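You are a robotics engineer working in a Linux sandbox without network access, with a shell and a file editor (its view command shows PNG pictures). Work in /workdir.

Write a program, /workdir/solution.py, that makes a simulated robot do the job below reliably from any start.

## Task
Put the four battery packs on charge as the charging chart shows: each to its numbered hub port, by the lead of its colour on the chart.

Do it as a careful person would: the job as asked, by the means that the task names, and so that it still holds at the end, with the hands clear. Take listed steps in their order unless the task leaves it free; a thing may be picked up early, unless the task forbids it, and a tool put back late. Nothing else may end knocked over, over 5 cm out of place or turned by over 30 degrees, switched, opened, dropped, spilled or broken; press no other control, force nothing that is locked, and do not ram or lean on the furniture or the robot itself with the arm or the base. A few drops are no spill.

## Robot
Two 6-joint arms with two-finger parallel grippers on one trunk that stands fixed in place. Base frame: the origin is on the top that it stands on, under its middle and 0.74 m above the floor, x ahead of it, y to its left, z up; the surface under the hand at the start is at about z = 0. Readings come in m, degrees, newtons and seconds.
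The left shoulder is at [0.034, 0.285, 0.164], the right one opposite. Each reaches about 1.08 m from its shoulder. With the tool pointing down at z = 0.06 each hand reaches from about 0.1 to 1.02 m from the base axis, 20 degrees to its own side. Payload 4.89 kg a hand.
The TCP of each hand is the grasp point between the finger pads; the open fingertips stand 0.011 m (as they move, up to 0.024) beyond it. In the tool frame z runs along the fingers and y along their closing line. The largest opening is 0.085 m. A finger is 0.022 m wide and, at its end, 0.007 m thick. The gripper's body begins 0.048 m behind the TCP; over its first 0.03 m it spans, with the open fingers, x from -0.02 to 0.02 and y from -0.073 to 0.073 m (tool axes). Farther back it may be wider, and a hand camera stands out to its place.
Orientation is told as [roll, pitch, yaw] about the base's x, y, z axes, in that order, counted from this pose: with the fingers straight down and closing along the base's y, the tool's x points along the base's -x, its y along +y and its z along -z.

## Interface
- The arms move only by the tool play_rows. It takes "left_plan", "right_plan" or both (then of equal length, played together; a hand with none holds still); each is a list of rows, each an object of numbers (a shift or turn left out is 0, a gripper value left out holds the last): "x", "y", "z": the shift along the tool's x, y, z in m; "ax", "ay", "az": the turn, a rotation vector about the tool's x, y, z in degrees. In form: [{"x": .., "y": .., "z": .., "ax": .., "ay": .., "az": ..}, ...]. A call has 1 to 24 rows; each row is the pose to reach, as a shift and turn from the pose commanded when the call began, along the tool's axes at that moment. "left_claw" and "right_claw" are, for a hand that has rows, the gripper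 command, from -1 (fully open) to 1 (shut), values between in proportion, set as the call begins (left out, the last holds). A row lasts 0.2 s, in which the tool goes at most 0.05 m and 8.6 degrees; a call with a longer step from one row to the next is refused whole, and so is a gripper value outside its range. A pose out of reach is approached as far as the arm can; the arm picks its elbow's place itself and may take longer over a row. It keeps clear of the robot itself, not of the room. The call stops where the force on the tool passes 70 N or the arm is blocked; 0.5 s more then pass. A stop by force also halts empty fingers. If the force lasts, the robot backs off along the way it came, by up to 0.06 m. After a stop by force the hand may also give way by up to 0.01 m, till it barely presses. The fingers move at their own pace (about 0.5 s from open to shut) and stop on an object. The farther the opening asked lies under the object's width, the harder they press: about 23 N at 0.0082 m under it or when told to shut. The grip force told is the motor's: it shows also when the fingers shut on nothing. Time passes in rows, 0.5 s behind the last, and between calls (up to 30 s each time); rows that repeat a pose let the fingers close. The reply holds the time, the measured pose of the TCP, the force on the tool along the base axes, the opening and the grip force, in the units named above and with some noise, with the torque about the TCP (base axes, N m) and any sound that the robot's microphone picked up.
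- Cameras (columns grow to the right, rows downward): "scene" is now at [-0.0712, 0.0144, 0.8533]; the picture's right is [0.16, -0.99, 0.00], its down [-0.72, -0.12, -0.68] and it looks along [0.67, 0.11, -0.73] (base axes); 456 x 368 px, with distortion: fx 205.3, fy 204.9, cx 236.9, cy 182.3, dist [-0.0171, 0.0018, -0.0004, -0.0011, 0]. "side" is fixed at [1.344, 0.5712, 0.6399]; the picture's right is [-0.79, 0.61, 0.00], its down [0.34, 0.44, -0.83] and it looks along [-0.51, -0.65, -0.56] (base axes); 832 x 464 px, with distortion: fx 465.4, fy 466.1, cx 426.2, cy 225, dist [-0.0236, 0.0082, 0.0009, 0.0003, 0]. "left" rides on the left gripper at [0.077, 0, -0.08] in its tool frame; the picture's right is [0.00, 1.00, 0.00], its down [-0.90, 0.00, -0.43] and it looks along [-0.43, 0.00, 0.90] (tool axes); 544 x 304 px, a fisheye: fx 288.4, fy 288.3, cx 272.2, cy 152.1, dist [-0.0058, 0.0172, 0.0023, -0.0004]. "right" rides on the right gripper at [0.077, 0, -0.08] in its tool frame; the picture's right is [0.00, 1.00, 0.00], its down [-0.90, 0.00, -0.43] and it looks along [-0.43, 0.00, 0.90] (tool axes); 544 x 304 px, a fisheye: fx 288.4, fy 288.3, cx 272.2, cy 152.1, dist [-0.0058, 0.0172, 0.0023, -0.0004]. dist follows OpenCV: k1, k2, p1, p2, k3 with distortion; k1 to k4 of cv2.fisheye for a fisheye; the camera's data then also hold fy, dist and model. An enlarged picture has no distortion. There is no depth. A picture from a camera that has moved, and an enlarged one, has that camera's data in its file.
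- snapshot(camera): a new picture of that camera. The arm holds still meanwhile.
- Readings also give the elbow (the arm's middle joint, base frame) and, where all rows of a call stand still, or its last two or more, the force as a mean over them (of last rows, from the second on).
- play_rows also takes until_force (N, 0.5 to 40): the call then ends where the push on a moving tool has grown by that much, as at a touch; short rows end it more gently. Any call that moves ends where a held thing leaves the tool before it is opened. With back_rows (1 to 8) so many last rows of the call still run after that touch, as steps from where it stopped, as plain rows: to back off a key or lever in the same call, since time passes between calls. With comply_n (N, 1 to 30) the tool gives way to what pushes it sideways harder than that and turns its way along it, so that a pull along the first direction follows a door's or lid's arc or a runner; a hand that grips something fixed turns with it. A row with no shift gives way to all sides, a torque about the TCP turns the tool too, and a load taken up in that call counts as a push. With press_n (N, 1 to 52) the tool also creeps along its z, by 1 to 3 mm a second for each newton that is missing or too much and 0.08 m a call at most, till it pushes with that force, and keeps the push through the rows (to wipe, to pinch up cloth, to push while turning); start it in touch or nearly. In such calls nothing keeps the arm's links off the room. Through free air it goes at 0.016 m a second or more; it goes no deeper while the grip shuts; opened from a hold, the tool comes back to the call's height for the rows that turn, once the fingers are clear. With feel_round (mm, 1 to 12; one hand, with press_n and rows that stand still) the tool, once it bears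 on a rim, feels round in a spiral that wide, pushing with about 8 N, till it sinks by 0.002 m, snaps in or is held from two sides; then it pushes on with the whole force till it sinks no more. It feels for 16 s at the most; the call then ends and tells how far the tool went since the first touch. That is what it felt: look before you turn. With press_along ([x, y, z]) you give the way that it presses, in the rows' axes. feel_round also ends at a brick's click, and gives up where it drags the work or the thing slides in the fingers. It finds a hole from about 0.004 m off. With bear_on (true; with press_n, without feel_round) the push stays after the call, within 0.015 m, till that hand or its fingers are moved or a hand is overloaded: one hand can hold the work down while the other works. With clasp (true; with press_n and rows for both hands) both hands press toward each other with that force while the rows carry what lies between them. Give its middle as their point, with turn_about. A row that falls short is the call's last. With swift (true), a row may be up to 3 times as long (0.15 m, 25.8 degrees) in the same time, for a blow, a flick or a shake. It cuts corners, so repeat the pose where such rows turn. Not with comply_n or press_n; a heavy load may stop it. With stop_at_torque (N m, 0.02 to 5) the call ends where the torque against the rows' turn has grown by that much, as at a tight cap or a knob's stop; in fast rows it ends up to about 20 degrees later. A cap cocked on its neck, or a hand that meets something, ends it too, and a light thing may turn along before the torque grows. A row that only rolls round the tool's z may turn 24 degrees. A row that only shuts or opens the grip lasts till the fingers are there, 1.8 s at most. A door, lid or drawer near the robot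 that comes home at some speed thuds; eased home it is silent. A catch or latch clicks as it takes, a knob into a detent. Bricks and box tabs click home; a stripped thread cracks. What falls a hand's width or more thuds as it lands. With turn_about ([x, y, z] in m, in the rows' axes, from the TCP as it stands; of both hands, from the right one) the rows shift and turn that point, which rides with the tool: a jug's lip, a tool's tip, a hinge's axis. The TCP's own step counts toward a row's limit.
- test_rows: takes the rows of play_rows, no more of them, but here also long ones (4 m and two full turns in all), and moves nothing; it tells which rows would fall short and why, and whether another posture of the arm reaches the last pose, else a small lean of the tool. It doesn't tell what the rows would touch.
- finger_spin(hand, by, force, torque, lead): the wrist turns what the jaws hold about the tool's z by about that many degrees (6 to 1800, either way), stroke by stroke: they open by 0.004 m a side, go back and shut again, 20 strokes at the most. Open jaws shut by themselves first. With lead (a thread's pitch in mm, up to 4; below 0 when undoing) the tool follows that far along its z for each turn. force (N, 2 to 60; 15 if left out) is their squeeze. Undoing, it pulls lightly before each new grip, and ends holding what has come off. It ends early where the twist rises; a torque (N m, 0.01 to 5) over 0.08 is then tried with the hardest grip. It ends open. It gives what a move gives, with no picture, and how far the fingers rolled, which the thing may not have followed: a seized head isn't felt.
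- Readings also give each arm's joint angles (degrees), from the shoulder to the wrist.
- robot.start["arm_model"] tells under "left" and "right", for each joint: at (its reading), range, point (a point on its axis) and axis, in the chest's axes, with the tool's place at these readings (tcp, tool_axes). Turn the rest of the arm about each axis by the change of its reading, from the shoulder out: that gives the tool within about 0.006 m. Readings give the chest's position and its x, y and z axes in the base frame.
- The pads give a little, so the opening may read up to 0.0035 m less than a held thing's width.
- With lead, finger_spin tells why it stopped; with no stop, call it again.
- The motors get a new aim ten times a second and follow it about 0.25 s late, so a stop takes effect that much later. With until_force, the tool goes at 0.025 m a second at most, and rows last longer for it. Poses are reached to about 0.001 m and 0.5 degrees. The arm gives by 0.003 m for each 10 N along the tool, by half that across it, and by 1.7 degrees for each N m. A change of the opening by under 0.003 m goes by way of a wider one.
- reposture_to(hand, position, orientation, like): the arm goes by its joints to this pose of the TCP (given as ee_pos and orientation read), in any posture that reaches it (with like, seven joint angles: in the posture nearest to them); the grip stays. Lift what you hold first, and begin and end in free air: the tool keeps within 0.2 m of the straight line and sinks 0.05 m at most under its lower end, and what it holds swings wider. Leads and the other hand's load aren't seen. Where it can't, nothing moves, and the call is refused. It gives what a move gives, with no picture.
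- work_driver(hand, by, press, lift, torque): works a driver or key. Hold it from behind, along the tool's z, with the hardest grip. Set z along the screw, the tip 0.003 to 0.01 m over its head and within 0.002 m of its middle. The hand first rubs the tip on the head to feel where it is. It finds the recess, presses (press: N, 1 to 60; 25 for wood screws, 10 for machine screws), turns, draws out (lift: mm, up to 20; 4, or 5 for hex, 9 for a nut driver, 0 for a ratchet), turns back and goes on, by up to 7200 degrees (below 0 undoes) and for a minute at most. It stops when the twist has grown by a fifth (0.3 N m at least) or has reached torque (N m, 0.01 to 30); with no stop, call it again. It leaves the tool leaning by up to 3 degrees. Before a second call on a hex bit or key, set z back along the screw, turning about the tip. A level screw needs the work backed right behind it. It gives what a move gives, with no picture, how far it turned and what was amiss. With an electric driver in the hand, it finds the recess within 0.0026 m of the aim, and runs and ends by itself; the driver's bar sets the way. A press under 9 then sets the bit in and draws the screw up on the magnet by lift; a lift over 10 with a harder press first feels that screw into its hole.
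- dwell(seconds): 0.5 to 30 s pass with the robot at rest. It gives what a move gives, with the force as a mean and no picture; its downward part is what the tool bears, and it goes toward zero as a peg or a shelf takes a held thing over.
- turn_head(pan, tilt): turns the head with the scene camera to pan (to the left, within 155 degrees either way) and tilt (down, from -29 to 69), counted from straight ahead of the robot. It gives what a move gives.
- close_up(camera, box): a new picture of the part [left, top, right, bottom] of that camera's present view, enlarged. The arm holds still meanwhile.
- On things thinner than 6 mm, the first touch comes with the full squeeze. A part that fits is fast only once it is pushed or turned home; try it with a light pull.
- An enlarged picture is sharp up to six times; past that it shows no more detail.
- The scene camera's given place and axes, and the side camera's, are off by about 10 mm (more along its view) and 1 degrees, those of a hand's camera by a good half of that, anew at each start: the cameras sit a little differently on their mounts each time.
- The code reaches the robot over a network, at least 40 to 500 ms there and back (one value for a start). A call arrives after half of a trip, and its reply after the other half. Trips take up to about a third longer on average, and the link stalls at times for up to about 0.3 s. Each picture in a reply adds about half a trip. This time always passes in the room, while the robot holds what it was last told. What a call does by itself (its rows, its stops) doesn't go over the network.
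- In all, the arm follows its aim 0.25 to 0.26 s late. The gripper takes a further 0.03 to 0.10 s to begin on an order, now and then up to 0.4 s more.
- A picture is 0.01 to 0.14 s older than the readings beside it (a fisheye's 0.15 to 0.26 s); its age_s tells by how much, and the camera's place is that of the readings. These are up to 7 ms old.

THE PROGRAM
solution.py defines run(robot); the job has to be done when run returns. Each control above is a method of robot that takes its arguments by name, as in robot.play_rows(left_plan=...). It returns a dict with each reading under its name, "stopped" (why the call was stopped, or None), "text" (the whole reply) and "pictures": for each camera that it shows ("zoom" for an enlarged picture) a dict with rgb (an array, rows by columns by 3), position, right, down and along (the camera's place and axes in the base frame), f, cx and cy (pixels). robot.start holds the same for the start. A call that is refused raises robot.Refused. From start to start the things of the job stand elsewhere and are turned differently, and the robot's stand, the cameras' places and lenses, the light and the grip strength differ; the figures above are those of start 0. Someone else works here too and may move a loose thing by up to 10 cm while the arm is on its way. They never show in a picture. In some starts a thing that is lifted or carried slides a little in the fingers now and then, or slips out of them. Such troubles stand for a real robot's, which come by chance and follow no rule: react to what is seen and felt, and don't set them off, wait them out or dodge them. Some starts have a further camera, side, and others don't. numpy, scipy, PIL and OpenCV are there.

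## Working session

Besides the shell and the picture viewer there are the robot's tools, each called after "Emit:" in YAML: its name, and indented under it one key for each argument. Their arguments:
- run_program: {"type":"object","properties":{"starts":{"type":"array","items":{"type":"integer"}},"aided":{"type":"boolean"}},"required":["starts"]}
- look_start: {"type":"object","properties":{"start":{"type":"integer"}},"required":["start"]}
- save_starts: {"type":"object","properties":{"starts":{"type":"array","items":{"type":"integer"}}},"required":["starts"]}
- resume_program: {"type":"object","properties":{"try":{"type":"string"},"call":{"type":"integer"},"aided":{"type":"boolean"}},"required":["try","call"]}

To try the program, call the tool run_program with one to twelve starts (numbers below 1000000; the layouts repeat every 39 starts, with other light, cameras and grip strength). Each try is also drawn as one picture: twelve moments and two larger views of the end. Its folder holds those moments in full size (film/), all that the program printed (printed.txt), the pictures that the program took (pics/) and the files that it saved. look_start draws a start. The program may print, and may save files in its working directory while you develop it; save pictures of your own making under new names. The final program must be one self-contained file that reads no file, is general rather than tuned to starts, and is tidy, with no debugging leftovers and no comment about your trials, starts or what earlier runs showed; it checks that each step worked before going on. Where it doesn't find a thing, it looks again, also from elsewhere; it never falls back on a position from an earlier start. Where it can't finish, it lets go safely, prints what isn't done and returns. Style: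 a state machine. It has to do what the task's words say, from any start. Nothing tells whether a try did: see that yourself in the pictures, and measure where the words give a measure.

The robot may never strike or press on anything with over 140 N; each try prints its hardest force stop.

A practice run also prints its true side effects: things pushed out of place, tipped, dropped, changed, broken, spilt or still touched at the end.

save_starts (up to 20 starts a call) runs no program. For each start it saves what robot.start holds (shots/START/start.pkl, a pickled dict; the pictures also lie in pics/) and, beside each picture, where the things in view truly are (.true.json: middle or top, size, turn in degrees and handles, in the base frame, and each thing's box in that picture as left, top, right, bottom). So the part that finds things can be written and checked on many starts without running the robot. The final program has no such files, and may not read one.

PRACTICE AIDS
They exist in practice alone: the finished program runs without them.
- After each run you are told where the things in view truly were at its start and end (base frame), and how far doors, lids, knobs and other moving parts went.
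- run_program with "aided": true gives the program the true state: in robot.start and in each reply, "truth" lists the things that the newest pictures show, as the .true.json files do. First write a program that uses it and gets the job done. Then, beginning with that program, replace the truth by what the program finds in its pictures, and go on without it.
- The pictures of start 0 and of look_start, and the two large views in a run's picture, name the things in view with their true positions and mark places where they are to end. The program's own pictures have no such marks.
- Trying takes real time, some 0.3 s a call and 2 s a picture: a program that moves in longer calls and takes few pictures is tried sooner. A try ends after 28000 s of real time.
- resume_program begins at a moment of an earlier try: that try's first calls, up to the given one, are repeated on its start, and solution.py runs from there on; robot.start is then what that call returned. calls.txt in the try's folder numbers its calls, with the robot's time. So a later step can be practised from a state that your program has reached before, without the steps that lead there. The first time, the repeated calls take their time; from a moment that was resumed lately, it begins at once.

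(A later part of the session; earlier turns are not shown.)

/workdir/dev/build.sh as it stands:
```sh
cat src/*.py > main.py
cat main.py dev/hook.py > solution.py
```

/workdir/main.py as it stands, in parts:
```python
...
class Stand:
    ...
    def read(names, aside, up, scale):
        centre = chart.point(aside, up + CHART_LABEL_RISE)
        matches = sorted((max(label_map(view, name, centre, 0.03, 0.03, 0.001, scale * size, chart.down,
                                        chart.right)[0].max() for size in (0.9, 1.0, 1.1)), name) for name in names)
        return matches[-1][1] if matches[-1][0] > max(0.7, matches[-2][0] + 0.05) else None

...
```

```bash
cd /workdir && cat src/e_leads.py
```

```text
# ---------------------------------------------------------------- leads

LEAD_LENGTH, LEAD_POINTS = 0.475, 25
STIFFNESS, SET_SHARE, PLUG_DRAG, SOCKET_DRAG, LIFTED_POINTS = 2.5, 0.7, 8.0, 300.0, 4
FORECAST_DOUBT, WIDEST_SPAN = 0.012, 0.33
TRACE_STEP, TRACE_TURNS, TRACE_BEAM = 0.006, np.radians([-45, -28, -15, -6, 0, 6, 15, 28, 45]), 2000


def flat(points):
    """Points of the table as complex numbers."""
    return points @ [1, 1j, 0]


def resample(line, count):
    run = np.r_[0.0, np.cumsum(distance(line[1:], line[:-1]))]
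    return np.array([np.interp(np.linspace(0, run[-1], count), run, values) for values in line.T]).T


class Crossing(NamedTuple):
    """Where one lead passes under another: from which side, and how far along each of them."""
    lower: str
    upper: str
    side: int
    along_lower: float
    along_upper: float

    def flipped(self):
        return Crossing(self.upper, self.lower, -self.side, self.along_upper, self.along_lower)

    def slip(self, other):
        """How far it has to slide along the upper lead to become the other crossing."""
        return abs(self.along_upper - other.along_upper) if self[:3] == other[:3] else np.inf


@dataclass(frozen=True, eq=False)
class Lead:
    """A lead: its large and its small plug, its line from the one to the other, and how far that may be off."""
    plugs: tuple
    line: np.ndarray
    doubt: float = 0.0

    @cached_property
    def colour(self):
        return self.plugs[0].colour

    @cached_property
    def loose(self):
        return any(plug.lying for plug in self.plugs)

    def place(self, along):
        return np.array([np.interp(along, np.linspace(0, LEAD_LENGTH, LEAD_POINTS), values) for values in self.line.T])

    def line_from(self, kind):
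        return self.line if kind is LARGE else self.line[::-1]

    def shows_in(self, view):
        return view.shows(np.array([plug.middle + aside * Y for plug in self.plugs for aside in (-0.025, 0.025)]))

    def spans(self, plug):
        """Whether the lead lets this plug go to its place without pulling at a socket."""
        far = self.plugs[plug.kind is LARGE]
        return far.lying or distance(plug.behind(0.04), far.behind(0.04)) < WIDEST_SPAN

    @cache
    def moved(self, plug):
        """How the lead would lie with this plug carried to its place: bending and dragging as little as it can."""
        old, far = flat(self.line_from(plug.kind)), self.plugs[plug.kind is LARGE]
        begin, first, step = flat(plug.middle), np.radians(plug.yaw), LEAD_LENGTH / (LEAD_POINTS - 1)
        drag = np.ones(LEAD_POINTS - 1)
        drag[:LIFTED_POINTS], drag[-2:] = 0.0, PLUG_DRAG if far.lying else SOCKET_DRAG
        before = np.unwrap(np.r_[first, np.angle(np.diff(old))])[1:]

        def shape(angles):
            return begin + np.cumsum(step * np.exp(1j * np.r_[first, angles]))

        def work(angles):
            slip = shape(angles) - old[1:]
            size, bends = np.hypot(np.abs(slip), 0.003), np.diff(np.r_[first, angles]) - SET_SHARE * np.diff(before)
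            pull = np.cumsum((drag * slip / size)[::-1])[::-1][1:]
            slope = (pull.conj() * 1j * step * np.exp(1j * angles)).real - 2 * STIFFNESS * np.diff(np.r_[bends, 0.0])
            return drag @ size + STIFFNESS * bends @ bends, slope

        new = np.r_[begin, shape(minimize(work, before[1:], jac=True, method="L-BFGS-B").x)]
        line = np.c_[new.real, new.imag, np.full(LEAD_POINTS, LYING_HEIGHT)]
        if far.lying and abs(new[-1] - old[-1]) > 0.005:
            far = replace(far, middle=at_height(np.round(line[-1], 2), LYING_HEIGHT),
                          yaw=round(np.angle(new[-2] - new[-1], deg=True), -1))
        order = 1 if plug.kind is LARGE else -1
        return Lead((plug, far)[::order], line[::order], FORECAST_DOUBT)

    @cache
    def crowds(self, plug):
        """How much this lead is in the way of fingers that take the plug, from 0 to 1."""
        if not plug.lying:
            return 0.0
        line = self.line_from(plug.kind)[4:] if plug.colour == self.colour else self.line
        room = segment_distance(resample(line, 80), plug.behind(-0.012), plug.behind(0.010)).min()
        return float(np.clip((0.024 + self.doubt - room) / (0.008 + 1.5 * self.doubt), 0.0, 1.0))

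    @cache
    def crossings(self, other):
        """The crossings with the other lead, each told as if this were the lower one."""
        a, b, step = flat(self.line), flat(other.line), LEAD_LENGTH / (LEAD_POINTS - 1)
        way, other_way, apart = np.diff(a)[:, None], np.diff(b), b[:-1] - a[:-1, None]
        sine = (way.conj() * other_way).imag + 1e-15
        share, other_share = ((apart.conj() * along).imag / sine for along in (other_way, way))
        hits = zip(*np.nonzero((np.abs(share - 0.5) < 0.4999) & (np.abs(other_share - 0.5) < 0.4999)))
        return tuple(Crossing(self.colour, other.colour, int(np.sign(sine[i, j])),
                              step * (i + share[i, j]), step * (j + other_share[i, j])) for i, j in hits)


def trace_lead(patch, row, plugs):
    """The lead of these plugs: the smooth line of its length that keeps best to its colour.

    Given one plug only, the other is taken to lie hidden where that line ends.
    """
    first, last = plugs[0], plugs[-1]
    own = cv2.GaussianBlur(np.clip(patch.maps[first.colour], 0, 1).astype(np.float32), (0, 0), 1.0)
    hidden = patch.near(patch.dark, 0.008) & (row.gap(patch.points) > 0.02)
    toll = 1.0 - np.max([np.minimum(own / 0.8, 1.0), 0.65 * patch.shown(*COLOURS), 0.8 * hidden], axis=0)
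    corner = patch.points[0, 0]
    begin, end = (flat(patch.view.slide_to_height(plug.behind(0.02), patch.height) - corner) for plug in (first, last))
    trails, angles, costs = np.array([[begin]]), np.radians([first.yaw]), np.zeros(1)
    least, trail = np.inf, None
    for length in np.arange(0.04 + TRACE_STEP, LEAD_LENGTH + 0.07, TRACE_STEP):
        angles = np.add.outer(angles, TRACE_TURNS).ravel()
        heads = trails[:, -1].repeat(len(TRACE_TURNS)) + TRACE_STEP * np.exp(1j * angles)
        costs = np.add.outer(costs, TRACE_TURNS ** 2).ravel()
        costs += map_coordinates(toll, np.array([heads.real, heads.imag]) / patch.step, order=1, cval=0.3)
        order = np.argsort(costs)
        cells = np.round(heads / 0.003) + 1000 * np.round(angles % (2 * np.pi) / 0.25)
        kept = order[np.sort(np.unique(cells[order], return_index=True)[1])[:TRACE_BEAM]]
        trails, angles, costs = np.c_[trails[kept // len(TRACE_TURNS)], heads[kept]], angles[kept], costs[kept]
        misses = 300 * np.abs(trails[:, -1] - end) + 2 * np.cos(angles - np.radians(last.yaw))
        totals = costs + misses * (last is not first)
        total = totals.min() + 100 * max(abs(length - LEAD_LENGTH), 0.015)
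        if total < least:
            least, trail = total, trails[np.argmin(totals)]
    cord = corner + np.outer(trail.real, X) + np.outer(trail.imag, Y)
    if last is first:
        last = Plug(first.colour, KINDS[first.kind is LARGE], cord[-1], np.angle(trail[-4] - trail[-1], deg=True))
    sag = np.maximum(np.arange(len(trail)) * TRACE_STEP / 4 - 0.004, 0.0)
    heights = np.maximum(np.maximum(first.middle[2] - sag, last.middle[2] - sag[::-1]), patch.height)
    line = resample(np.vstack([first.middle, patch.view.slide_to_height(cord, heights), last.middle]), LEAD_POINTS)
    line[:, 2], order = LYING_HEIGHT, 1 if first.kind is LARGE else -1
    return Lead((first, last)[::order], line[::order])


def apart_from(point, plugs, view):
    """Whether the view shows this point of the table clear of these plugs."""
    return all(distance(point, view.slide_to_height(plug.middle, LYING_HEIGHT)) > 0.012 for plug in plugs)


def find_plugs(patch, row, colour, socketed, latched):
    """The plugs of this colour: those seen in their sockets, and the loose ones found clear of the seats taken."""
    kinds, fits, loose = [kind for kind in KINDS if kind not in [plug.kind for plug in socketed]], [], []
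    for spot in patch.lumps(colour)[:10] if kinds else []:
        if row.gap(patch.view.slide_to_height(spot, PACK_TOP)) > 0 < row.gap(spot) and spot[0] < row.face + 0.29:
            fits.append(fit_plug(patch.view, colour, spot, 0.0005))
    for fit in sorted(fits, key=lambda fit: -fit.match):
        if fit.match > 0.65 and apart_from(fit.middle, socketed + latched + loose, patch.view):
            loose.append(fit)
    if len(loose) >= len(kinds):
        loose = sorted(loose[:len(kinds)], key=lambda fit: -fit.largeness)
        loose = [replace(fit, kind=kind) for fit, kind in zip(loose, kinds)]
    return socketed + loose


def uppermost(view, point, first, second):
    """1 if the cord of the first colour runs unbroken over the second's near the point, -1 if under it, else 0."""
    patch = Patch(view, point, 0.07, 0.07, 0.0004)
    meeting = patch.near(patch.shown(first), 0.002) & patch.near(patch.shown(second), 0.002)
    if not meeting.any():
        return 0
    nearest = patch.points[meeting][np.argmin(distance(patch.points[meeting], point))]
    window = patch.near(meeting & (distance(patch.points, nearest) < 0.014), 0.007)

    def wholeness(colour):
        areas = cv2.connectedComponentsWithStats(np.uint8(patch.shown(colour) & window))[2][1:, cv2.CC_STAT_AREA]
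        return areas.max() / areas.sum()

    lead = wholeness(first) - wholeness(second)
    return int(np.sign(lead)) if abs(lead) > 0.1 else 0


# ---------------------------------------------------------------- the order of the moves

SWAP_COST, SHIFT_COST, CROWDING_COST, HOOK_COST = 0.6, 1.3, 3.0, 10.0
LOOP_COST, NUDGE_COST, DRAG_COST, TUG_COST = 2.0, 0.4, 5.0, 1.0
MOST_SLIP = 0.12          # how far a cord slides under another without taking it along
LATER = 0.97              # what a cost counts for each step that it is put off
PLANS_KEPT = 8000


class Lay(NamedTuple):
    """How the leads lie: the crossings of each two of them, and the rivals' twist."""
    leads: tuple
    crossings: tuple
    twist: int


class Step(NamedTuple):
    arm: Arm
    plug: Plug
    hardship: float


class Course(NamedTuple):
    """The steps still to come, their whole cost, and the twist that they leave."""
    cost: float
    steps: tuple
    twist: int


def twist_of(crossings):
    return sum(crossing.side for crossing in crossings)


def crowding(lay, plug):
    return CROWDING_COST * sum(lead.crowds(plug) for lead in lay.leads)


class Planner:
    """Orders the moves so that no plug gets buried, no lead is dragged along, and two rival leads don't end hooked.

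    A lead that is carried passes over the others, but stays under those that lay on it. The rivals are the two
    leads that a hook would pull taut.
    """

    def __init__(self, seats, rivals, effort):
        self.seats, self.rivals = seats, rivals
        self.effort, self.meeting = cache(effort), cache(self.meeting)
        self.courses = lru_cache(PLANS_KEPT)(self.courses)

    def meeting(self, old, new, other, crossings):
        """For a lead carried from old to new: its crossings with the other, the twist added, and the harm done."""
        over, under, drag = list(new.crossings(other)), [], 0.0
        for before in (crossing for crossing in crossings if crossing.lower == old.colour):
            after = min(over, key=before.slip, default=None)
            slip = min(before.slip(after) / MOST_SLIP, 1.0) if after else 1.0
            if slip < 1.0:
                over.remove(after)
                under.append(after)
            drag += slip ** 2 + min(2 * distance(old.place(before.along_lower), new.place(before.along_lower)), 0.2)
        harm = drag * (DRAG_COST if other.loose else TUG_COST) + NUDGE_COST * sum(map(new.crowds, other.plugs))
        twist = twist_of(other.crossings(new)) - twist_of(other.crossings(old))
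        kept = (under if new.loose else []) + [crossing.flipped() for crossing in over if other.loose]
        return frozenset(kept), twist if {old.colour, other.colour} == self.rivals else 0, harm

    def outcome(self, lay, plug):
        """The lay once this plug has been carried to its place, and the harm done."""
        old = next(lead for lead in lay.leads if lead.colour == plug.colour)
        new = old.moved(plug)
        pairs, twist, harm = list(lay.crossings), lay.twist, LOOP_COST * bool(new.crossings(new))
        for i, pair in enumerate(combinations(lay.leads, 2)):
            if old in pair:
                pairs[i], added, more = self.meeting(old, new, pair[pair[0] is old], pairs[i])
                twist, harm = twist + added, harm + more
        return Lay(tuple(new if lead is old else lead for lead in lay.leads), tuple(pairs), twist), harm

    def courses(self, lay):
        """For each arm, the best course that begins with a step of its own."""
        found = {}
        for plug in (plug for lead in lay.leads for plug in lead.plugs if not plug.home):
            after, harm = self.outcome(lay, self.seats[plug.key])
            harm += crowding(lay, plug)
            for arm, effort in self.effort(plug).items():
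                rest = self.best(after, arm)
                cost = effort + harm + LATER * rest.cost
                if arm not in found or cost < found[arm].cost:
                    found[arm] = Course(cost, (Step(arm, plug, effort + harm), *rest.steps), rest.twist)
        return found

    def best(self, lay, arm):
        """The best course with this arm at work."""
        courses = (Course(course.cost + SWAP_COST * (first is not arm), course.steps, course.twist)
                   for first, course in self.courses(lay).items())
        return min(courses, key=attrgetter("cost"), default=Course(HOOK_COST * (abs(lay.twist) // 2), (), lay.twist))

    def best_shift(self, lay, arm, plug, places, limit):
        """The least cost under the limit if the plug is first laid at one of the places, and the plug so laid."""
        shifts, tried, best = [], Counter(), None
        for laid in places:
            after, harm = self.outcome(lay, laid)
            harm += crowding(lay, plug) + crowding(after, laid)
            shifts.append((SHIFT_COST + 2.0 * distance(plug.middle, laid.middle) + harm, after, laid))
        for cost, after, laid in sorted(shifts, key=lambda shift: shift[0]):
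            pattern = after.twist, *map(len, after.crossings)
            tried[pattern] += 1
            if tried[pattern] <= 6 and cost < limit:
                cost += LATER * self.best(after, arm).cost
                limit, best = (cost, laid) if cost < limit else (limit, best)
        return limit, best
```

```bash
cd /workdir && sed -n 1,330p src/f_job.py
```

```text
# ---------------------------------------------------------------- grips

PAD_REACH = 0.022         # from the TCP to the axis of a plug held by the fingertips
FINGER_WIDTH, FINGER_THICKNESS, FINGER_PLAY = 0.022, 0.007, 0.005
APPROACH = 0.028          # how far above a grip the hand arrives and leaves
NOSE_HOLD = -0.012        # the foremost hold, counted back from a plug's middle
INSERT_TILTS, FETCH_TILTS, MOST_YAW = (10, 5, 0), (0, 10, 20, 28), 135
KNUCKLES = np.array([(x, y, 0.0) for x in (-0.021, 0.011) for y in (-0.04, 0.04)])
CLEAR = 8.0               # square millimetres of cord under the fingers that count as none


@dataclass(frozen=True, eq=False)
class Grip:
    """Where and how the fingers take a lead: raised off the table, and then drawn back by draw before the lift."""
    point: np.ndarray
    yaw: float
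    tilt: float
    width: float
    raised: float = 0.001
    draw: float = 0.0

    @property
    def axes(self):
        return tool_axes(self.yaw, self.tilt)

    @property
    def carried_tilt(self):
        return min(self.tilt, max(INSERT_TILTS))

    @property
    def touch(self):
        """The height of the TCP with the fingertips on the table."""
        return 0.0238 * np.cos(np.radians(self.tilt)) + FINGER_WIDTH / 2 * np.sin(np.radians(self.tilt))

    @property
    def tcp(self):
        tcp = self.point - PAD_REACH * self.axes[:, 2]
        return at_height(tcp, max(tcp[2], self.touch))

    def clears(self, row):
        """Whether the fingers' knuckles find room beside the row when their tips are on the table."""
        return row.gap(self.point + KNUCKLES @ turn("z", self.yaw).T).min() > 0.001


def rate_holds(patch, plug, row):
    """The ways to take hold of a lying plug, each with the clutter that the fingers meet there; the best first."""
    length, width, _ = plug.kind.body
    foreign = patch.shown(*(colour for colour in COLOURS if colour != plug.colour))
    others = foreign | patch.shown(plug.colour) & ~patch.near(patch.outline(plug), 0.002)
    others |= row.gap(patch.points) < 0.003
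    along, across = patch.local(plug.middle, plug.yaw)
    nose = -length / 2 - plug.kind.tip[0]

    def rated(point, yaw, width, drawback):
        ahead, aside = np.abs(patch.local(point, yaw))
        zone = (ahead < FINGER_WIDTH / 2 + 0.002) & (aside < width / 2 + FINGER_PLAY + FINGER_THICKNESS + 0.001)
        between = aside < width / 2 + 0.0025
        clutter = patch.area(zone & others & ~between) + 3 * patch.area(zone & foreign & between)
        cover = others & (np.abs(across) < plug.kind.body[1] / 2 + 0.004) & (along > nose)
        cover &= along < min((point - plug.middle) @ heading(plug.yaw), length / 2)
        draw = along[cover].max() - nose + 0.006 if patch.area(cover) > CLEAR else 0.0
        raised = 0.0 if width == CORD_WIDTH else 0.001 if clutter < CLEAR else CORD_WIDTH
        return max(clutter, CLEAR) + drawback, Grip(point, yaw, 0.0, width, raised, draw)

    found = [rated(plug.behind(back), plug.yaw, width, drawback)
             for back, drawback in ((plug.kind.hold, 0), (-0.003, 3), (0.015, 5), (NOSE_HOLD, 8)) if plug.match]
    found += [rated(at_height(point, CORD_WIDTH / 2), yaw, CORD_WIDTH, 40 + 400 * distance(point, plug.middle))
              for point, yaw in patch.follow_cord(plug, 0.078) if distance(point, plug.middle) > 0.028]
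    return sorted((entry for entry in found if entry[1].clears(row)), key=lambda entry: entry[0])


def sits_straight(plug, seat):
    return distance(plug.middle, seat.middle) < 0.004 and abs(wrap(plug.yaw - seat.yaw)) < 7


# ---------------------------------------------------------------- the job

MARGIN, LEAST_MARGIN = 0.008, 0.002  # between an arm and a stand
CARRY_HEIGHT, HOVER_HEIGHT = 0.05, 0.115
SEATING_FORCE = 16
AIMS = ((0, 0), (0, 0.002), (0, -0.002), (0.002, 0), (-0.002, 0))
FETCH_COST, STUCK_COST = 3.0, 8.0
MOST_TRIES, MOST_CHECKS, MOST_SETBACKS, MOST_SURVEYS = 9, 4, 20, 6


class Job:
    """A state machine: each state is a method that gives the next state."""

    def __init__(self, robot):
        self.link = Link(robot)
        self.arm, self.other = Arm(self.link, "right"), Arm(self.link, "left")
        self.leaflet = self.leaflet_home = self.chart = self.row = None
        self.labels, self.facing, self.plan, self.seats = {}, 0.0, {}, {}
        self.leads, self.rivals, self.lay, self.planner, self.rooms = {}, set(), Lay((), (), 0), None, {}
        self.offered, self.latched, self.checked = set(), set(), set()
        self.tries, self.failures, self.checks = Counter(), Counter(), Counter()
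        self.plug = self.goal = self.grip = self.offset = None
        self.fallback, self.trouble, self.setbacks, self.idle_swaps = self.look_for_leaflet, None, 0, 0

    def run(self):
        state = self.look_for_leaflet
        while state:
            try:
                state = state()
            except Trouble as trouble:
                print(f"{state.__name__}: {trouble}")
                self.trouble, self.setbacks = trouble, self.setbacks + 1
                state = self.recover if self.setbacks < MOST_SETBACKS + MOST_SURVEYS else None
        self.report()

    # ------------------------------------------------------------ places and reach

    @property
    def hub(self):
        return hub_middle(self.labels)

    def leaflet_aside(self, arm):
        """Where the leaflet is out of this arm's way."""
        if self.leaflet:
            x = (self.leaflet_home or self.leaflet).top[0] + 0.045
            return Stand(np.array([x, -0.085 * arm.side, STAND_TOP]), 180.0)

    def obstacles(self, leaflet):
        return np.vstack([-Z, *(thing.points for thing in (leaflet, self.chart, self.row) if thing)])

    def room(self, arm, grip):
        """The arm's room at the grip and above it, once the leaflet is out of its way."""
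        key = arm, *np.round(grip.tcp, 3), round(grip.yaw), grip.tilt
        if key not in self.rooms:
            obstacles = self.obstacles(self.leaflet_aside(arm))
            self.rooms[key] = min(arm.clearance(grip.tcp + up * Z, grip.axes, obstacles) for up in (APPROACH, 0.0))
        return self.rooms[key]

    def direct_grip(self, arm, plug):
        """A grip by which this arm can take the plug and put it in, or None."""
        seat = self.seats[plug.key]
        for tilt in INSERT_TILTS if abs(plug.yaw) < MOST_YAW else ():
            grip = Grip(plug.behind(plug.kind.hold), plug.yaw, tilt, plug.kind.body[1])
            entry = replace(grip, point=seat.behind(plug.kind.hold + 0.02), yaw=seat.yaw)
            if self.room(arm, entry) > MARGIN and self.room(arm, grip) > MARGIN:
                return grip

    def fetching_grips(self, arm, holds):
        """The holds that this arm reaches, turned and tilted to suit it; failing that, those it only just reaches."""
        choices = [[replace(hold, yaw=yaw, tilt=tilt) for yaw in (wrap(hold.yaw), wrap(hold.yaw + 180))
                    if abs(yaw) < MOST_YAW for tilt in FETCH_TILTS] for hold in holds]
        easy = [next((grip for grip in grips if self.room(arm, grip) > MARGIN), None) for grips in choices]
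        tight = (grip for grips in choices for grip in grips if self.room(arm, grip) > LEAST_MARGIN)
        return list(filter(None, easy)) or sorted(tight, key=lambda grip: -self.room(arm, grip))

    def any_grip(self, arm, plug):
        if plug.lying and self.tries[plug.key] < MOST_TRIES:
            holds = [Grip(plug.behind(back), plug.yaw, 0.0, plug.kind.body[1]) for back in (0.0, NOSE_HOLD)]
            return next(iter(self.fetching_grips(arm, holds)), None)

    def effort(self, plug):
        """The arms that can get on with this plug, each with what it costs; under None if neither can."""
        arms = (self.arm, self.other) if self.tries[plug.key] < MOST_TRIES else ()
        fetches = ((arm, self.any_grip(arm, plug)) for arm in arms)
        return ({arm: 0.0 for arm in arms if self.direct_grip(arm, plug)}
                or {arm: FETCH_COST + (self.room(arm, grip) < MARGIN) for arm, grip in fetches if grip}
                or {None: STUCK_COST})

    def has_room(self, tcp, axes, margin=MARGIN):
        return self.arm.clearance(tcp, axes, self.obstacles(self.leaflet)) > margin

    def go(self, tcp, axes, pace=ROW_SHIFT):
        """Goes to a pose: straight if the arm has room all the way, else drawn in to the row."""
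        arm = self.arm
        if not self.has_room(tcp, axes, 0.0):
            raise Trouble(f"the {arm.name} arm has no room at {np.round(tcp, 2)}")
        way = ((arm.tcp + share * (tcp - arm.tcp), axes_between(arm.axes, axes, share))
               for share in np.linspace(0.15, 0.85, 6))
        if self.row and not all(self.has_room(*pose, LEAST_MARGIN) for pose in way):
            height = max(arm.tcp[2], tcp[2], CARRY_HEIGHT + PAD_REACH)
            for place, pose in ((arm.tcp, arm.axes), (tcp, axes)):
                arm.move(np.array([min(place[0], self.row.face + 0.06), place[1], height]), pose, pace)
        arm.move(tcp, axes, pace)

    def views(self, poses, boxes=list):
        """The views from those poses, given as (tcp, yaw, tilt), at which the arm has room."""
        for tcp, yaw, tilt in poses:
            if self.has_room(np.array(tcp), tool_axes(yaw, tilt)):
                self.go(np.array(tcp), tool_axes(yaw, tilt))
                yield self.arm.look(*boxes())

    def park(self, arm):
        if arm.tcp[2] < 0.2:
            arm.move(at_height(arm.tcp, 0.2))
        if arm.tcp[0] < 0.65 and arm.tcp[2] < 0.39:
            arm.move(at_height(arm.tcp, 0.4))
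        arm.move(np.array([0.56, 0.27 * arm.side, 0.4]), tool_axes())

    def swap_arms(self):
        self.park(self.arm)
        self.arm, self.other = self.other, self.arm

    # ------------------------------------------------------------ the survey

    def find_leaflet_again(self):
        x, y = self.leaflet.top[:2] if self.leaflet else (0.24, -0.03)
        views = self.views(((x + 0.015, y + aside * self.arm.side, 0.47), 0, -20) for aside in (0.02, 0.09, -0.05))
        found = next(filter(None, map(find_leaflet, views)), None)
        if self.leaflet and not found:
            raise Trouble("the leaflet was not found again")
        self.leaflet = found

    def look_for_leaflet(self):
        """The leaflet stands between the shoulders, where a far reach would bring an upper arm down on it."""
        for arm in (self.other, self.arm):
            self.park(arm)
            arm.grip(WIDE_OPEN)
        self.find_leaflet_again()
        return self.survey

    def survey(self):
        """Finds the hub and the packs, and by their labels calibrates this hand's camera."""
        self.fallback = self.survey
        arm, side, vary = self.arm, self.arm.side, 0.004 * self.setbacks
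        middle = self.hub[1] if self.labels else 0.0
        self.park(arm)
        for view in self.views(((x + vary, middle + aside * side, 0.28), 0, 0)
                               for x in (0.62, 0.70) for aside in (0.1, -0.04, 0.24)):
            hub = find_hub(view)
            if hub is not None:
                break
        else:
            raise Trouble("the hub was not found")
        poses = [((hub[0] + ahead - vary, hub[1] + (aside + vary) * side, z), yaw * side, tilt)
                 for ahead, aside, z, yaw, tilt in (
                     (-0.05, 0.04, 0.16, 0, 10), (-0.01, 0.10, 0.16, 0, -15), (0.0, 0.02, 0.17, -80, 0),
                     (0.0, 0.08, 0.17, -160, 0), (-0.03, 0.22, 0.15, 0, 0), (0.0, 0.16, 0.17, 80, 0))]
        views = [view, *self.views(poses)]
        arm.move(arm.tcp + 0.05 * Z, tool_axes())
        labels, self.facing = calibrate(views, hub)
        arm.mount = view.mount
        self.labels.update({name: place for name, place in labels.items()
                            if name not in self.labels or (place[1] - hub[1]) * side > 0})
        return self.assign_sockets if self.plan else self.read_plan

    def read_plan(self):
        """Reads the chart, and sees where its stand is."""
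        guess = Stand(at_height(self.hub - 0.3 * X, STAND_TOP), 0.0)
        x, y = self.hub[:2]
        for view in self.views(((x + ahead, y + aside, 0.28), 0, tilt) for ahead, aside, tilt in (
                (-0.13, -0.02, -35), (-0.14, 0.04, -30), (-0.12, -0.10, -38), (-0.16, -0.02, -30))):
            reading = read_chart(view, guess)
            if reading:
                self.chart, self.plan, self.rooms = reading[0], self.plan or reading[1], {}
                if self.seats:
                    return self.make_room
                print("chart:", ", ".join(f"pack {letter} by the {colour} lead to port {digit}"
                                          for colour, (letter, digit) in self.plan.items()))
                self.swap_arms()
                return self.survey
        raise Trouble("the chart could not be read")

    def assign_sockets(self):
        """Gives each plug its seat: the large one in the hub's port, the small one in the pack."""
        self.swap_arms()
        if any(letter not in self.labels for letter, _ in self.plan.values()):
            raise Trouble("not all packs of the chart were found")
        for colour, (letter, digit) in self.plan.items():
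            for kind, label, setback in ((LARGE, digit, DIGIT_SETBACK), (SMALL, letter, LETTER_SETBACK)):
                middle = self.labels[label] + heading(self.facing) * (setback + kind.body[0] / 2 + 0.0005)
                self.seats[colour, kind] = Plug(colour, kind, at_height(middle, SOCKET_HEIGHT), self.facing, home=True)
        spans = {colour: sorted(self.seats[colour, kind].middle[1] for kind in KINDS) for colour in self.plan}
        gaps = {(a, b): max(spans[a][0] - spans[b][1], spans[b][0] - spans[a][1]) for a, b in combinations(spans, 2)}
        self.rivals = set(max(gaps, key=gaps.get)) if max(gaps.values()) > 0 else set()
        sides = [place[1] for place in self.labels.values()]
        self.row, self.setbacks = Row(self.hub[0] + DIGIT_SETBACK, min(sides) - 0.05, max(sides) + 0.05), 0
        return self.make_room

    # ------------------------------------------------------------ the leaflet

    def slide_leaflet(self, goal):
        """Slides the leaflet by its top edge till it is seen at the goal."""
        arm = self.arm

        def pose(stand, depth):
            axes = turn("z", stand.yaw - 180) @ turn("y", STAND_LEAN) @ tool_axes(-90 * arm.side)
            return stand.top + depth * axes[:, 2], axes

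        for _ in range(4):
            if distance(self.leaflet.top, goal.top) < 0.012 and abs(wrap(self.leaflet.yaw - goal.yaw)) < 5:
                return
            arm.move(*pose(self.leaflet, -0.09))
            arm.move(*pose(self.leaflet, -0.04))
            if not arm.push(0.052 * arm.axes[:, 2], 4, pace=0.005):
                for gap in (0.025, 0.012, 0.0):
                    arm.grip(gap)
            if 0.001 < arm.gap < 0.01:
                self.leaflet_home = self.leaflet_home or self.leaflet
                rear, front = sorted((self.leaflet, goal), key=lambda stand: stand.top[0])
                for stand in (Stand(np.array([front.top[0], rear.top[1], STAND_TOP]), goal.yaw), goal):
                    arm.move(*pose(stand, 0.012), pace=0.012)
                    self.leaflet = stand
            arm.grip(WIDE_OPEN)
            arm.move(arm.tcp - 0.1 * arm.axes[:, 2])
            self.find_leaflet_again()
        raise Trouble("the leaflet did not slide to its place")

    def make_room(self):
        self.fallback = self.make_room
        if self.leaflet:
            self.park(self.arm)
            self.arm.grip(WIDE_OPEN)
            self.find_leaflet_again()
            self.slide_leaflet(self.leaflet_aside(self.arm))
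            self.park(self.arm)
        return self.overview

    # ------------------------------------------------------------ choosing the next move

    @property
    def all_latched(self):
        return len(self.latched) == len(self.seats)

    def latched_seats(self, colour):
        return [self.seats[colour, kind] for kind in KINDS if (colour, kind) in self.latched]

    def plugs_in(self, patch, colour):
        """The plugs of this colour that the patch shows, in their sockets or loose."""
        socketed = []
        for seat in (self.seats[colour, kind] for kind in KINDS if (colour, kind) in self.offered):
            plug = find_in_socket(patch.view, seat, 0.0005)
            if plug:
                socketed.append(seat if seat.key in self.latched else plug)
```

```bash
cd /workdir && sed -n 330,650p src/f_job.py
```

```text
                socketed.append(seat if seat.key in self.latched else plug)
        return find_plugs(patch, self.row, colour, socketed, self.latched_seats(colour))

    def overview(self):
        """Looks over the table: what is home, and how the leads lie. One beyond the view is taken as last seen."""
        self.fallback = self.overview
        arm, face, unseen, sightings = self.arm, self.row.face, set(self.plan), {}
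        wanted = set(self.leads if self.leads and not self.idle_swaps else self.plan)
        arm.grip(WIDE_OPEN)
        poses = [((face + 0.08, self.hub[1] + aside * arm.side, z), yaw * arm.side, tilt)
                 for aside, z, yaw, tilt in ((0.12, 0.26, 0, 5), (0.04, 0.27, -17, 8), (0.26, 0.22, 0, 5),
                                             (0.08, 0.2, 0, 5))]
        first = self.setbacks % len(poses)
        for number, view in enumerate(self.views(poses[first:] + poses[:first], arm.halves)):
            patch = Patch(view, np.array([face + 0.155, self.hub[1], LYING_HEIGHT]), 0.45, 1.1, 0.001)
            for colour in sorted(unseen):
                lead = self.leads.get(colour)
                if not lead or lead.shows_in(view):
                    plugs = self.plugs_in(patch, colour)
                    if len(plugs) == len(KINDS):
                        unseen.remove(colour)
                    if plugs and (colour not in sightings or colour not in unseen):
                        sightings[colour] = patch, plugs
                elif colour not in sightings and (number or not lead.doubt):
                    unseen.remove(colour)
            if not unseen & wanted:
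                break
        for colour, (patch, plugs) in sightings.items():
            covered = [seat for seat in self.latched_seats(colour) if seat.key not in [plug.key for plug in plugs]]
            self.leads[colour] = trace_lead(patch, self.row, plugs + covered)
            self.latched -= {plug.key for plug in self.leads[colour].plugs if plug.lying and plug.match}
        return self.check_crossings

    def as_it_lies(self, crossing):
        """The crossing told from the lead that is seen to be the lower, or else was so before; None if unknown."""
        point = self.leads[crossing.lower].place(crossing.along_lower)
        poses = (((self.row.face + 0.08, point[1] + aside * self.arm.side, 0.2), 0, 10)
                 for aside in (0.0, 0.05, 0.14, 0.2))
        for view in islice(self.views(poses, lambda: [self.arm.box(point, 0.08)]), 2):
            top = uppermost(view, point, crossing.upper, crossing.lower)
            if top:
                return crossing if top > 0 else crossing.flipped()
        slips = {way: min((way.slip(before) for pair in self.lay.crossings for before in pair), default=np.inf)
                 for way in (crossing, crossing.flipped())}
        if min(slips.values()) < MOST_SLIP:
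            return min(slips, key=slips.get)
        return next((way for way in slips if not self.leads[way.lower].loose), None)

    def check_crossings(self):
        """Sees which lead is on top wherever two cross that are not both home."""
        leads, pairs, twist = tuple(self.leads.values()), [], 0
        for a, b in combinations(leads, 2):
            pairs.append(frozenset(filter(None, map(self.as_it_lies, a.crossings(b) if a.loose or b.loose else ()))))
            twist += twist_of(pairs[-1]) if {a.colour, b.colour} == self.rivals else 0
        self.lay = Lay(leads, tuple(pairs), twist)
        return self.choose

    def best_shift(self, plug, grip, limit=np.inf):
        """Where best to lay a plug so held, its tip toward the sockets: the cost of the job then, and the plug laid."""
        turning = np.clip(grip.yaw + self.facing - plug.yaw, -100, 100) - grip.yaw
        hold = turn("z", turning) @ (grip.point - plug.middle)
        y = plug.middle[1] + np.clip(self.seats[plug.key].middle[1] - plug.middle[1], -0.03, 0.03)
        area = grid(np.array([self.row.face + 0.095, round(y, 2), LYING_HEIGHT]), 0.12, 0.27, 0.03)
        grip = replace(grip, yaw=grip.yaw + turning, tilt=grip.carried_tilt)
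        places = [replace(plug, middle=place, yaw=wrap(plug.yaw + turning)) for place in area.reshape(-1, 3)
                  if self.room(self.arm, replace(grip, point=place + hold)) > MARGIN]
        return self.planner.best_shift(self.lay, self.arm, plug, filter(self.leads[plug.colour].spans, places), limit)

    def weigh_shifts(self, course):
        """Takes up a shift instead of the course's first step, if one of them makes the rest easier by enough."""
        cost, hard = course.cost, {step.plug.key for step in course.steps if step.hardship > SHIFT_COST}
        if hard or abs(course.twist) > 1:
            hard |= {(colour, kind) for pair in self.lay.crossings for crossing in pair
                     for colour in (crossing.lower, crossing.upper) for kind in KINDS}
        for plug in (plug for lead in self.lay.leads for plug in lead.plugs if plug.key in hard):
            grip, weariness = self.any_grip(self.arm, plug), 0.5 * self.tries[plug.key]
            shifted, laid = self.best_shift(plug, grip, cost - weariness) if grip else (cost, None)
            if laid:
                cost, self.plug, self.goal = shifted + weariness, plug, laid

    def choose(self):
        """Picks the plug to put in, to lay elsewhere or to check next, or leaves the turn to the other arm."""
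        self.planner, self.plug = Planner(self.seats, self.rivals, self.effort), None
        courses = {arm: course for arm, course in self.planner.courses(self.lay).items() if arm}
        if courses:
            swap = np.inf if self.idle_swaps else SWAP_COST
            course = courses[min(courses, key=lambda arm: courses[arm].cost + (swap if arm is self.other else 0.0))]
            if course.steps[0].arm is self.arm:
                self.plug, self.goal = course.steps[0].plug, self.seats[course.steps[0].plug.key]
            self.weigh_shifts(course)
        if self.plug:
            self.idle_swaps = 0
            self.tries[self.plug.key] += 1
            return self.inspect if self.plug.lying else self.inspect_socket
        unchecked = [seat for key, seat in self.seats.items()
                     if key in self.latched - self.checked and self.checks[key] < MOST_CHECKS]
        for seat in unchecked if not courses else []:
            if self.direct_grip(self.arm, seat):
                self.plug = self.goal = seat
                self.checks[seat.key] += 1
                return self.inspect_socket
        self.idle_swaps += 1
        if self.idle_swaps > 3 or not courses and not unchecked and (self.all_latched or self.idle_swaps > 1):
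            return self.tidy_up
        self.fallback = self.make_room
        self.swap_arms()
        return self.make_room

    def close_views(self, plug):
        poses = (((max(plug.middle[0] - back, self.row.face + 0.085), plug.middle[1], z), 0, tilt)
                 for back, z, tilt in ((0.01, HOVER_HEIGHT, 0), (0.03, HOVER_HEIGHT, 10), (0.06, 0.1, 20),
                                       (0.09, 0.1, 25)))
        return islice(self.views(poses, lambda: [self.arm.box(plug.behind(0.02), 0.17)]), 2)

    def find_closely(self, seen):
        """The plug as a close view shows it, and that view's patch. One that stays hidden stands for its cord's end."""
        patch = None
        for view in self.close_views(seen):
            patch = Patch(view, seen.behind(0.02), 0.17, 0.17, 0.0005)
            spots = [spot for spot in patch.lumps(seen.colour) if distance(spot, seen.middle) < 0.025]
            fits = [fit_plug(view, seen.colour, spot, 0.00025) for spot in spots or [seen.middle]]
            for plug in sorted(fits, key=lambda fit: -fit.match):
                if plug.match > 0.6 and apart_from(plug.middle, self.latched_seats(seen.colour), view):
                    if plug.kind is not seen.kind and (plug.match < 0.85 or plug.key in self.latched):
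                        plug = fit_plug(view, seen.colour, plug.middle, 0.00025, (seen.kind,))
                    return plug, patch
        if patch is None or seen.match and not self.failures[seen.key]:
            raise Trouble(f"the {seen} is not where it was seen")
        line = self.leads[seen.colour].line_from(seen.kind)
        return replace(seen, middle=line[1], yaw=np.angle(flat(line[3] - line[2]), deg=True), match=0.0), patch

    def inspect(self):
        """Looks closely at the chosen plug, and picks a grip with room for the fingers."""
        plug, patch = self.find_closely(self.plug)
        self.plug, choices, failures = plug, rate_holds(patch, plug, self.row), self.failures[plug.key]
        plain = self.goal.home and plug.match > 0.75 and failures < 2 and choices and choices[0][0] == CLEAR
        direct = plain and self.direct_grip(self.arm, plug)
        if direct:
            self.grip, self.goal = replace(direct, draw=choices[0][1].draw), self.seats[plug.key]
            return self.grasp
        grips = self.fetching_grips(self.arm, [hold for _, hold in choices])
        if not grips:
            raise Trouble(f"the fingers find no room at the {plug}")
        self.grip = grips[failures % len(grips)]
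        self.goal = self.best_shift(plug, self.grip)[1]
        if self.goal is None:
            raise Trouble(f"there is no place to lay the {plug}")
        return self.grasp

    def inspect_socket(self):
        """Looks closely at a plug in its socket: one that seems home is to be pressed, any other put in anew."""
        seat = self.goal
        plug = next(filter(None, (find_in_socket(view, seat, 0.00025) for view in self.close_views(seat))), None)
        if plug is None:
            self.latched.discard(seat.key)
            raise Trouble(f"the {seat} is not in its socket")
        self.plug = seat if seat.key in self.latched and sits_straight(plug, seat) else plug
        self.grip, self.idle_swaps = self.direct_grip(self.arm, self.plug), 0
        if self.grip is None:
            raise Trouble(f"the {seat} is out of reach")
        return self.grasp

    # ------------------------------------------------------------ moving a plug

    def check_held(self):
        """A plug that is to go in must be held squarely; for a shift any hold will do."""
        least, most = (self.grip.width,) * 2 if self.goal.home else (CORD_WIDTH, LARGE.body[1])
        if not least - 0.002 < self.arm.gap < most + 0.002 or self.arm.reading("finger_force") < 5:
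            raise Trouble(f"the fingers do not hold the {self.plug} (gap {1000 * self.arm.gap:.1f} mm)")

    def holding(self, middle, yaw):
        """The tool's pose that gives the held plug this middle and yaw."""
        yaw = wrap(yaw + self.grip.yaw - self.plug.yaw)
        return middle - turn("z", yaw) @ self.offset, tool_axes(yaw, self.grip.carried_tilt)

    def grasp(self):
        arm, grip, plug = self.arm, self.grip, self.plug
        if not plug.home:
            self.checked.clear()
        arm.grip(grip.width + 2 * FINGER_PLAY)
        self.go(grip.tcp + APPROACH * Z, grip.axes, pace=0.025)
        arm.settle(grip.tcp + 0.015 * Z, grip.axes, 0.001)
        arm.push(-(0.02 if plug.lying else 0.015) * Z, 3)
        if arm.tcp[2] > grip.tcp[2] + 0.006:
            raise Trouble(f"the fingers came down on something at the {plug}")
        if plug.lying and grip.raised:
            arm.move(at_height(arm.tcp, max(arm.tcp[2] + 0.001, grip.touch + grip.raised)))
        arm.grip(0.0)
        self.check_held()
        if plug.home:
            return self.press_home
        self.offset = (plug.middle - arm.tcp) @ turn("z", grip.yaw)
        if grip.width > CORD_WIDTH:
            self.offset[1] = 0.0
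        return self.lift if plug.lying else self.pull_out

    def snaps_in(self, depth):
        """Pushes the held plug into its socket; tells whether it was heard to snap in."""
        snaps = self.link.snaps
        self.arm.push(-heading(self.facing) * (depth + 0.008), SEATING_FORCE)
        return self.link.snaps > snaps

    def press_home(self):
        """A plug that has worked loose snaps in again when it is pressed, and is then checked once more."""
        if self.snaps_in(0.002):
            print(f"the {self.plug} had worked loose and was pressed home")
        else:
            self.checked.add(self.plug.key)
        self.withdraw()
        return self.choose

    def pull_out(self):
        self.latched.discard(self.plug.key)
        self.arm.move(self.arm.tcp + heading(self.facing) * (self.plug.kind.tip[0] + 0.015), pace=0.004)
        self.check_held()
        return self.insert

    def lift(self):
        """Draws the plug out from under any cord, and raises it clear of the plugs that are home."""
        arm, drawn = self.arm, self.arm.tcp + heading(self.plug.yaw) * self.grip.draw + 0.001 * Z
        if self.grip.draw and drawn[0] > self.row.face + 0.03 and self.has_room(drawn + APPROACH * Z, arm.axes):
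            arm.move(drawn, pace=0.008)
        arm.move(arm.tcp + 0.02 * Z, pace=0.012)
        x = max(arm.tcp[0] - 0.04, self.row.face + 0.045)
        arm.move(np.array([x, arm.tcp[1], CARRY_HEIGHT - self.offset[2]]), pace=0.015)
        self.check_held()
        return self.carry

    def carry(self):
        """Carries the plug to just before its socket, or to where it is to be laid."""
        goal = self.goal
        place = goal.behind(goal.kind.tip[0] + 0.012) if goal.home else goal.middle
        self.go(*self.holding(at_height(place, CARRY_HEIGHT if goal.home else 0.04), goal.yaw), pace=0.02)
        self.check_held()
        return self.insert if goal.home else self.lay_down

    def insert(self):
        """Pushes the plug home till it snaps in, trying a little to each side if it won't."""
        arm, seat = self.arm, self.goal
        gap = seat.kind.tip[0] + 0.005
        self.offered.add(seat.key)
        for aside, up in AIMS:
            arm.settle(*self.holding(seat.behind(gap) + aside * Y + up * Z, self.facing))
            if self.snaps_in(gap):
                self.latched.add(seat.key)
                self.setbacks = 0
                return self.release
            arm.move(arm.tcp + heading(self.facing) * gap, pace=0.005)
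            self.check_held()
        raise Trouble(f"the {seat} did not go in")

    def lay_down(self):
        self.arm.push((self.grip.touch - 0.004 - self.arm.tcp[2]) * Z, 3, pace=0.003)
        return self.release

    def release(self):
        self.lay = self.planner.outcome(self.lay, self.goal)[0]
        self.leads = {lead.colour: lead for lead in self.lay.leads}
        self.failures[self.goal.key], self.plug = 0, None
        self.withdraw()
        return self.overview

    def withdraw(self):
        """Lets go, and opens wide as soon as the fingertips are above the other plugs."""
        arm, self.offset = self.arm, None
        arm.grip(arm.gap + 0.008)
        if arm.push(0.016 * Z, 6, pace=0.004):
            raise Trouble("the fingers caught on something")
        arm.grip(WIDE_OPEN)
        arm.move(arm.tcp + 0.015 * Z)
        arm.move(np.array([min(arm.tcp[0], self.row.face + 0.08), arm.tcp[1], max(arm.tcp[2], HOVER_HEIGHT)]))

    # ------------------------------------------------------------ trouble, and the end

    def recover(self):
        """Lays down what is held, gets clear, and takes the job up again while there is hope."""
        arm, holding, self.offset = self.arm, self.offset is not None, None
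        if self.plug:
            self.failures[self.plug.key] += 1
            self.plug = None
        if holding and arm.gap > 0.002:
            arm.push(max(self.row.face + 0.06 - arm.tcp[0], 0.001) * X, 20)
            self.lay_down()
        if arm.tcp[2] < HOVER_HEIGHT - 0.005:
            self.withdraw()
        elif self.leaflet and distance(arm.tcp, self.leaflet.top) < 0.1:
            arm.grip(WIDE_OPEN)
            arm.move(arm.tcp - 0.1 * arm.axes[:, 2])
        if self.setbacks >= (MOST_SETBACKS if self.seats else MOST_SURVEYS):
            return self.tidy_up
        return self.read_plan if isinstance(self.trouble, Contact) and self.fallback == self.overview else self.fallback

    def tidy_up(self):
        self.fallback = self.tidy_up
        self.park(self.arm)
        self.arm.grip(WIDE_OPEN)
        if self.leaflet_home:
            self.find_leaflet_again()
            self.slide_leaflet(self.leaflet_home)
            self.park(self.arm)

    def report(self):
        undone = [f"the {kind.name} {colour} plug is not in {socket}" for colour, (letter, digit) in self.plan.items()
                  for kind, socket in ((LARGE, f"port {digit}"), (SMALL, f"pack {letter}"))
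                  if (colour, kind) not in self.latched]
        if not self.plan:
            undone.append("no pack is on charge, since the station or its chart was not made out")
        if self.leaflet_home and distance(self.leaflet.top, self.leaflet_home.top) > 0.03:
            undone.append("the leaflet is not back in its place")
        print("\n".join(f"not done: {what}" for what in undone) or "all packs are on charge as the chart shows")


def run(robot):
    Job(robot).run()
```

```bash
cd /workdir && sh dev/build.sh && cp main.py solution.py && cp main.py old/main_022.py && rm -rf old/src_022 && cp -r src old/src_022 && python -c "import ast;ast.parse(open('solution.py').read())" && awk 'length>120' solution.py | wc -l && grep -n "truth\|open(" solution.py; md5sum solution.py main.py
```

```text
0
dff954335e5ce5fa3b83532f398268b4  solution.py
dff954335e5ce5fa3b83532f398268b4  main.py
```

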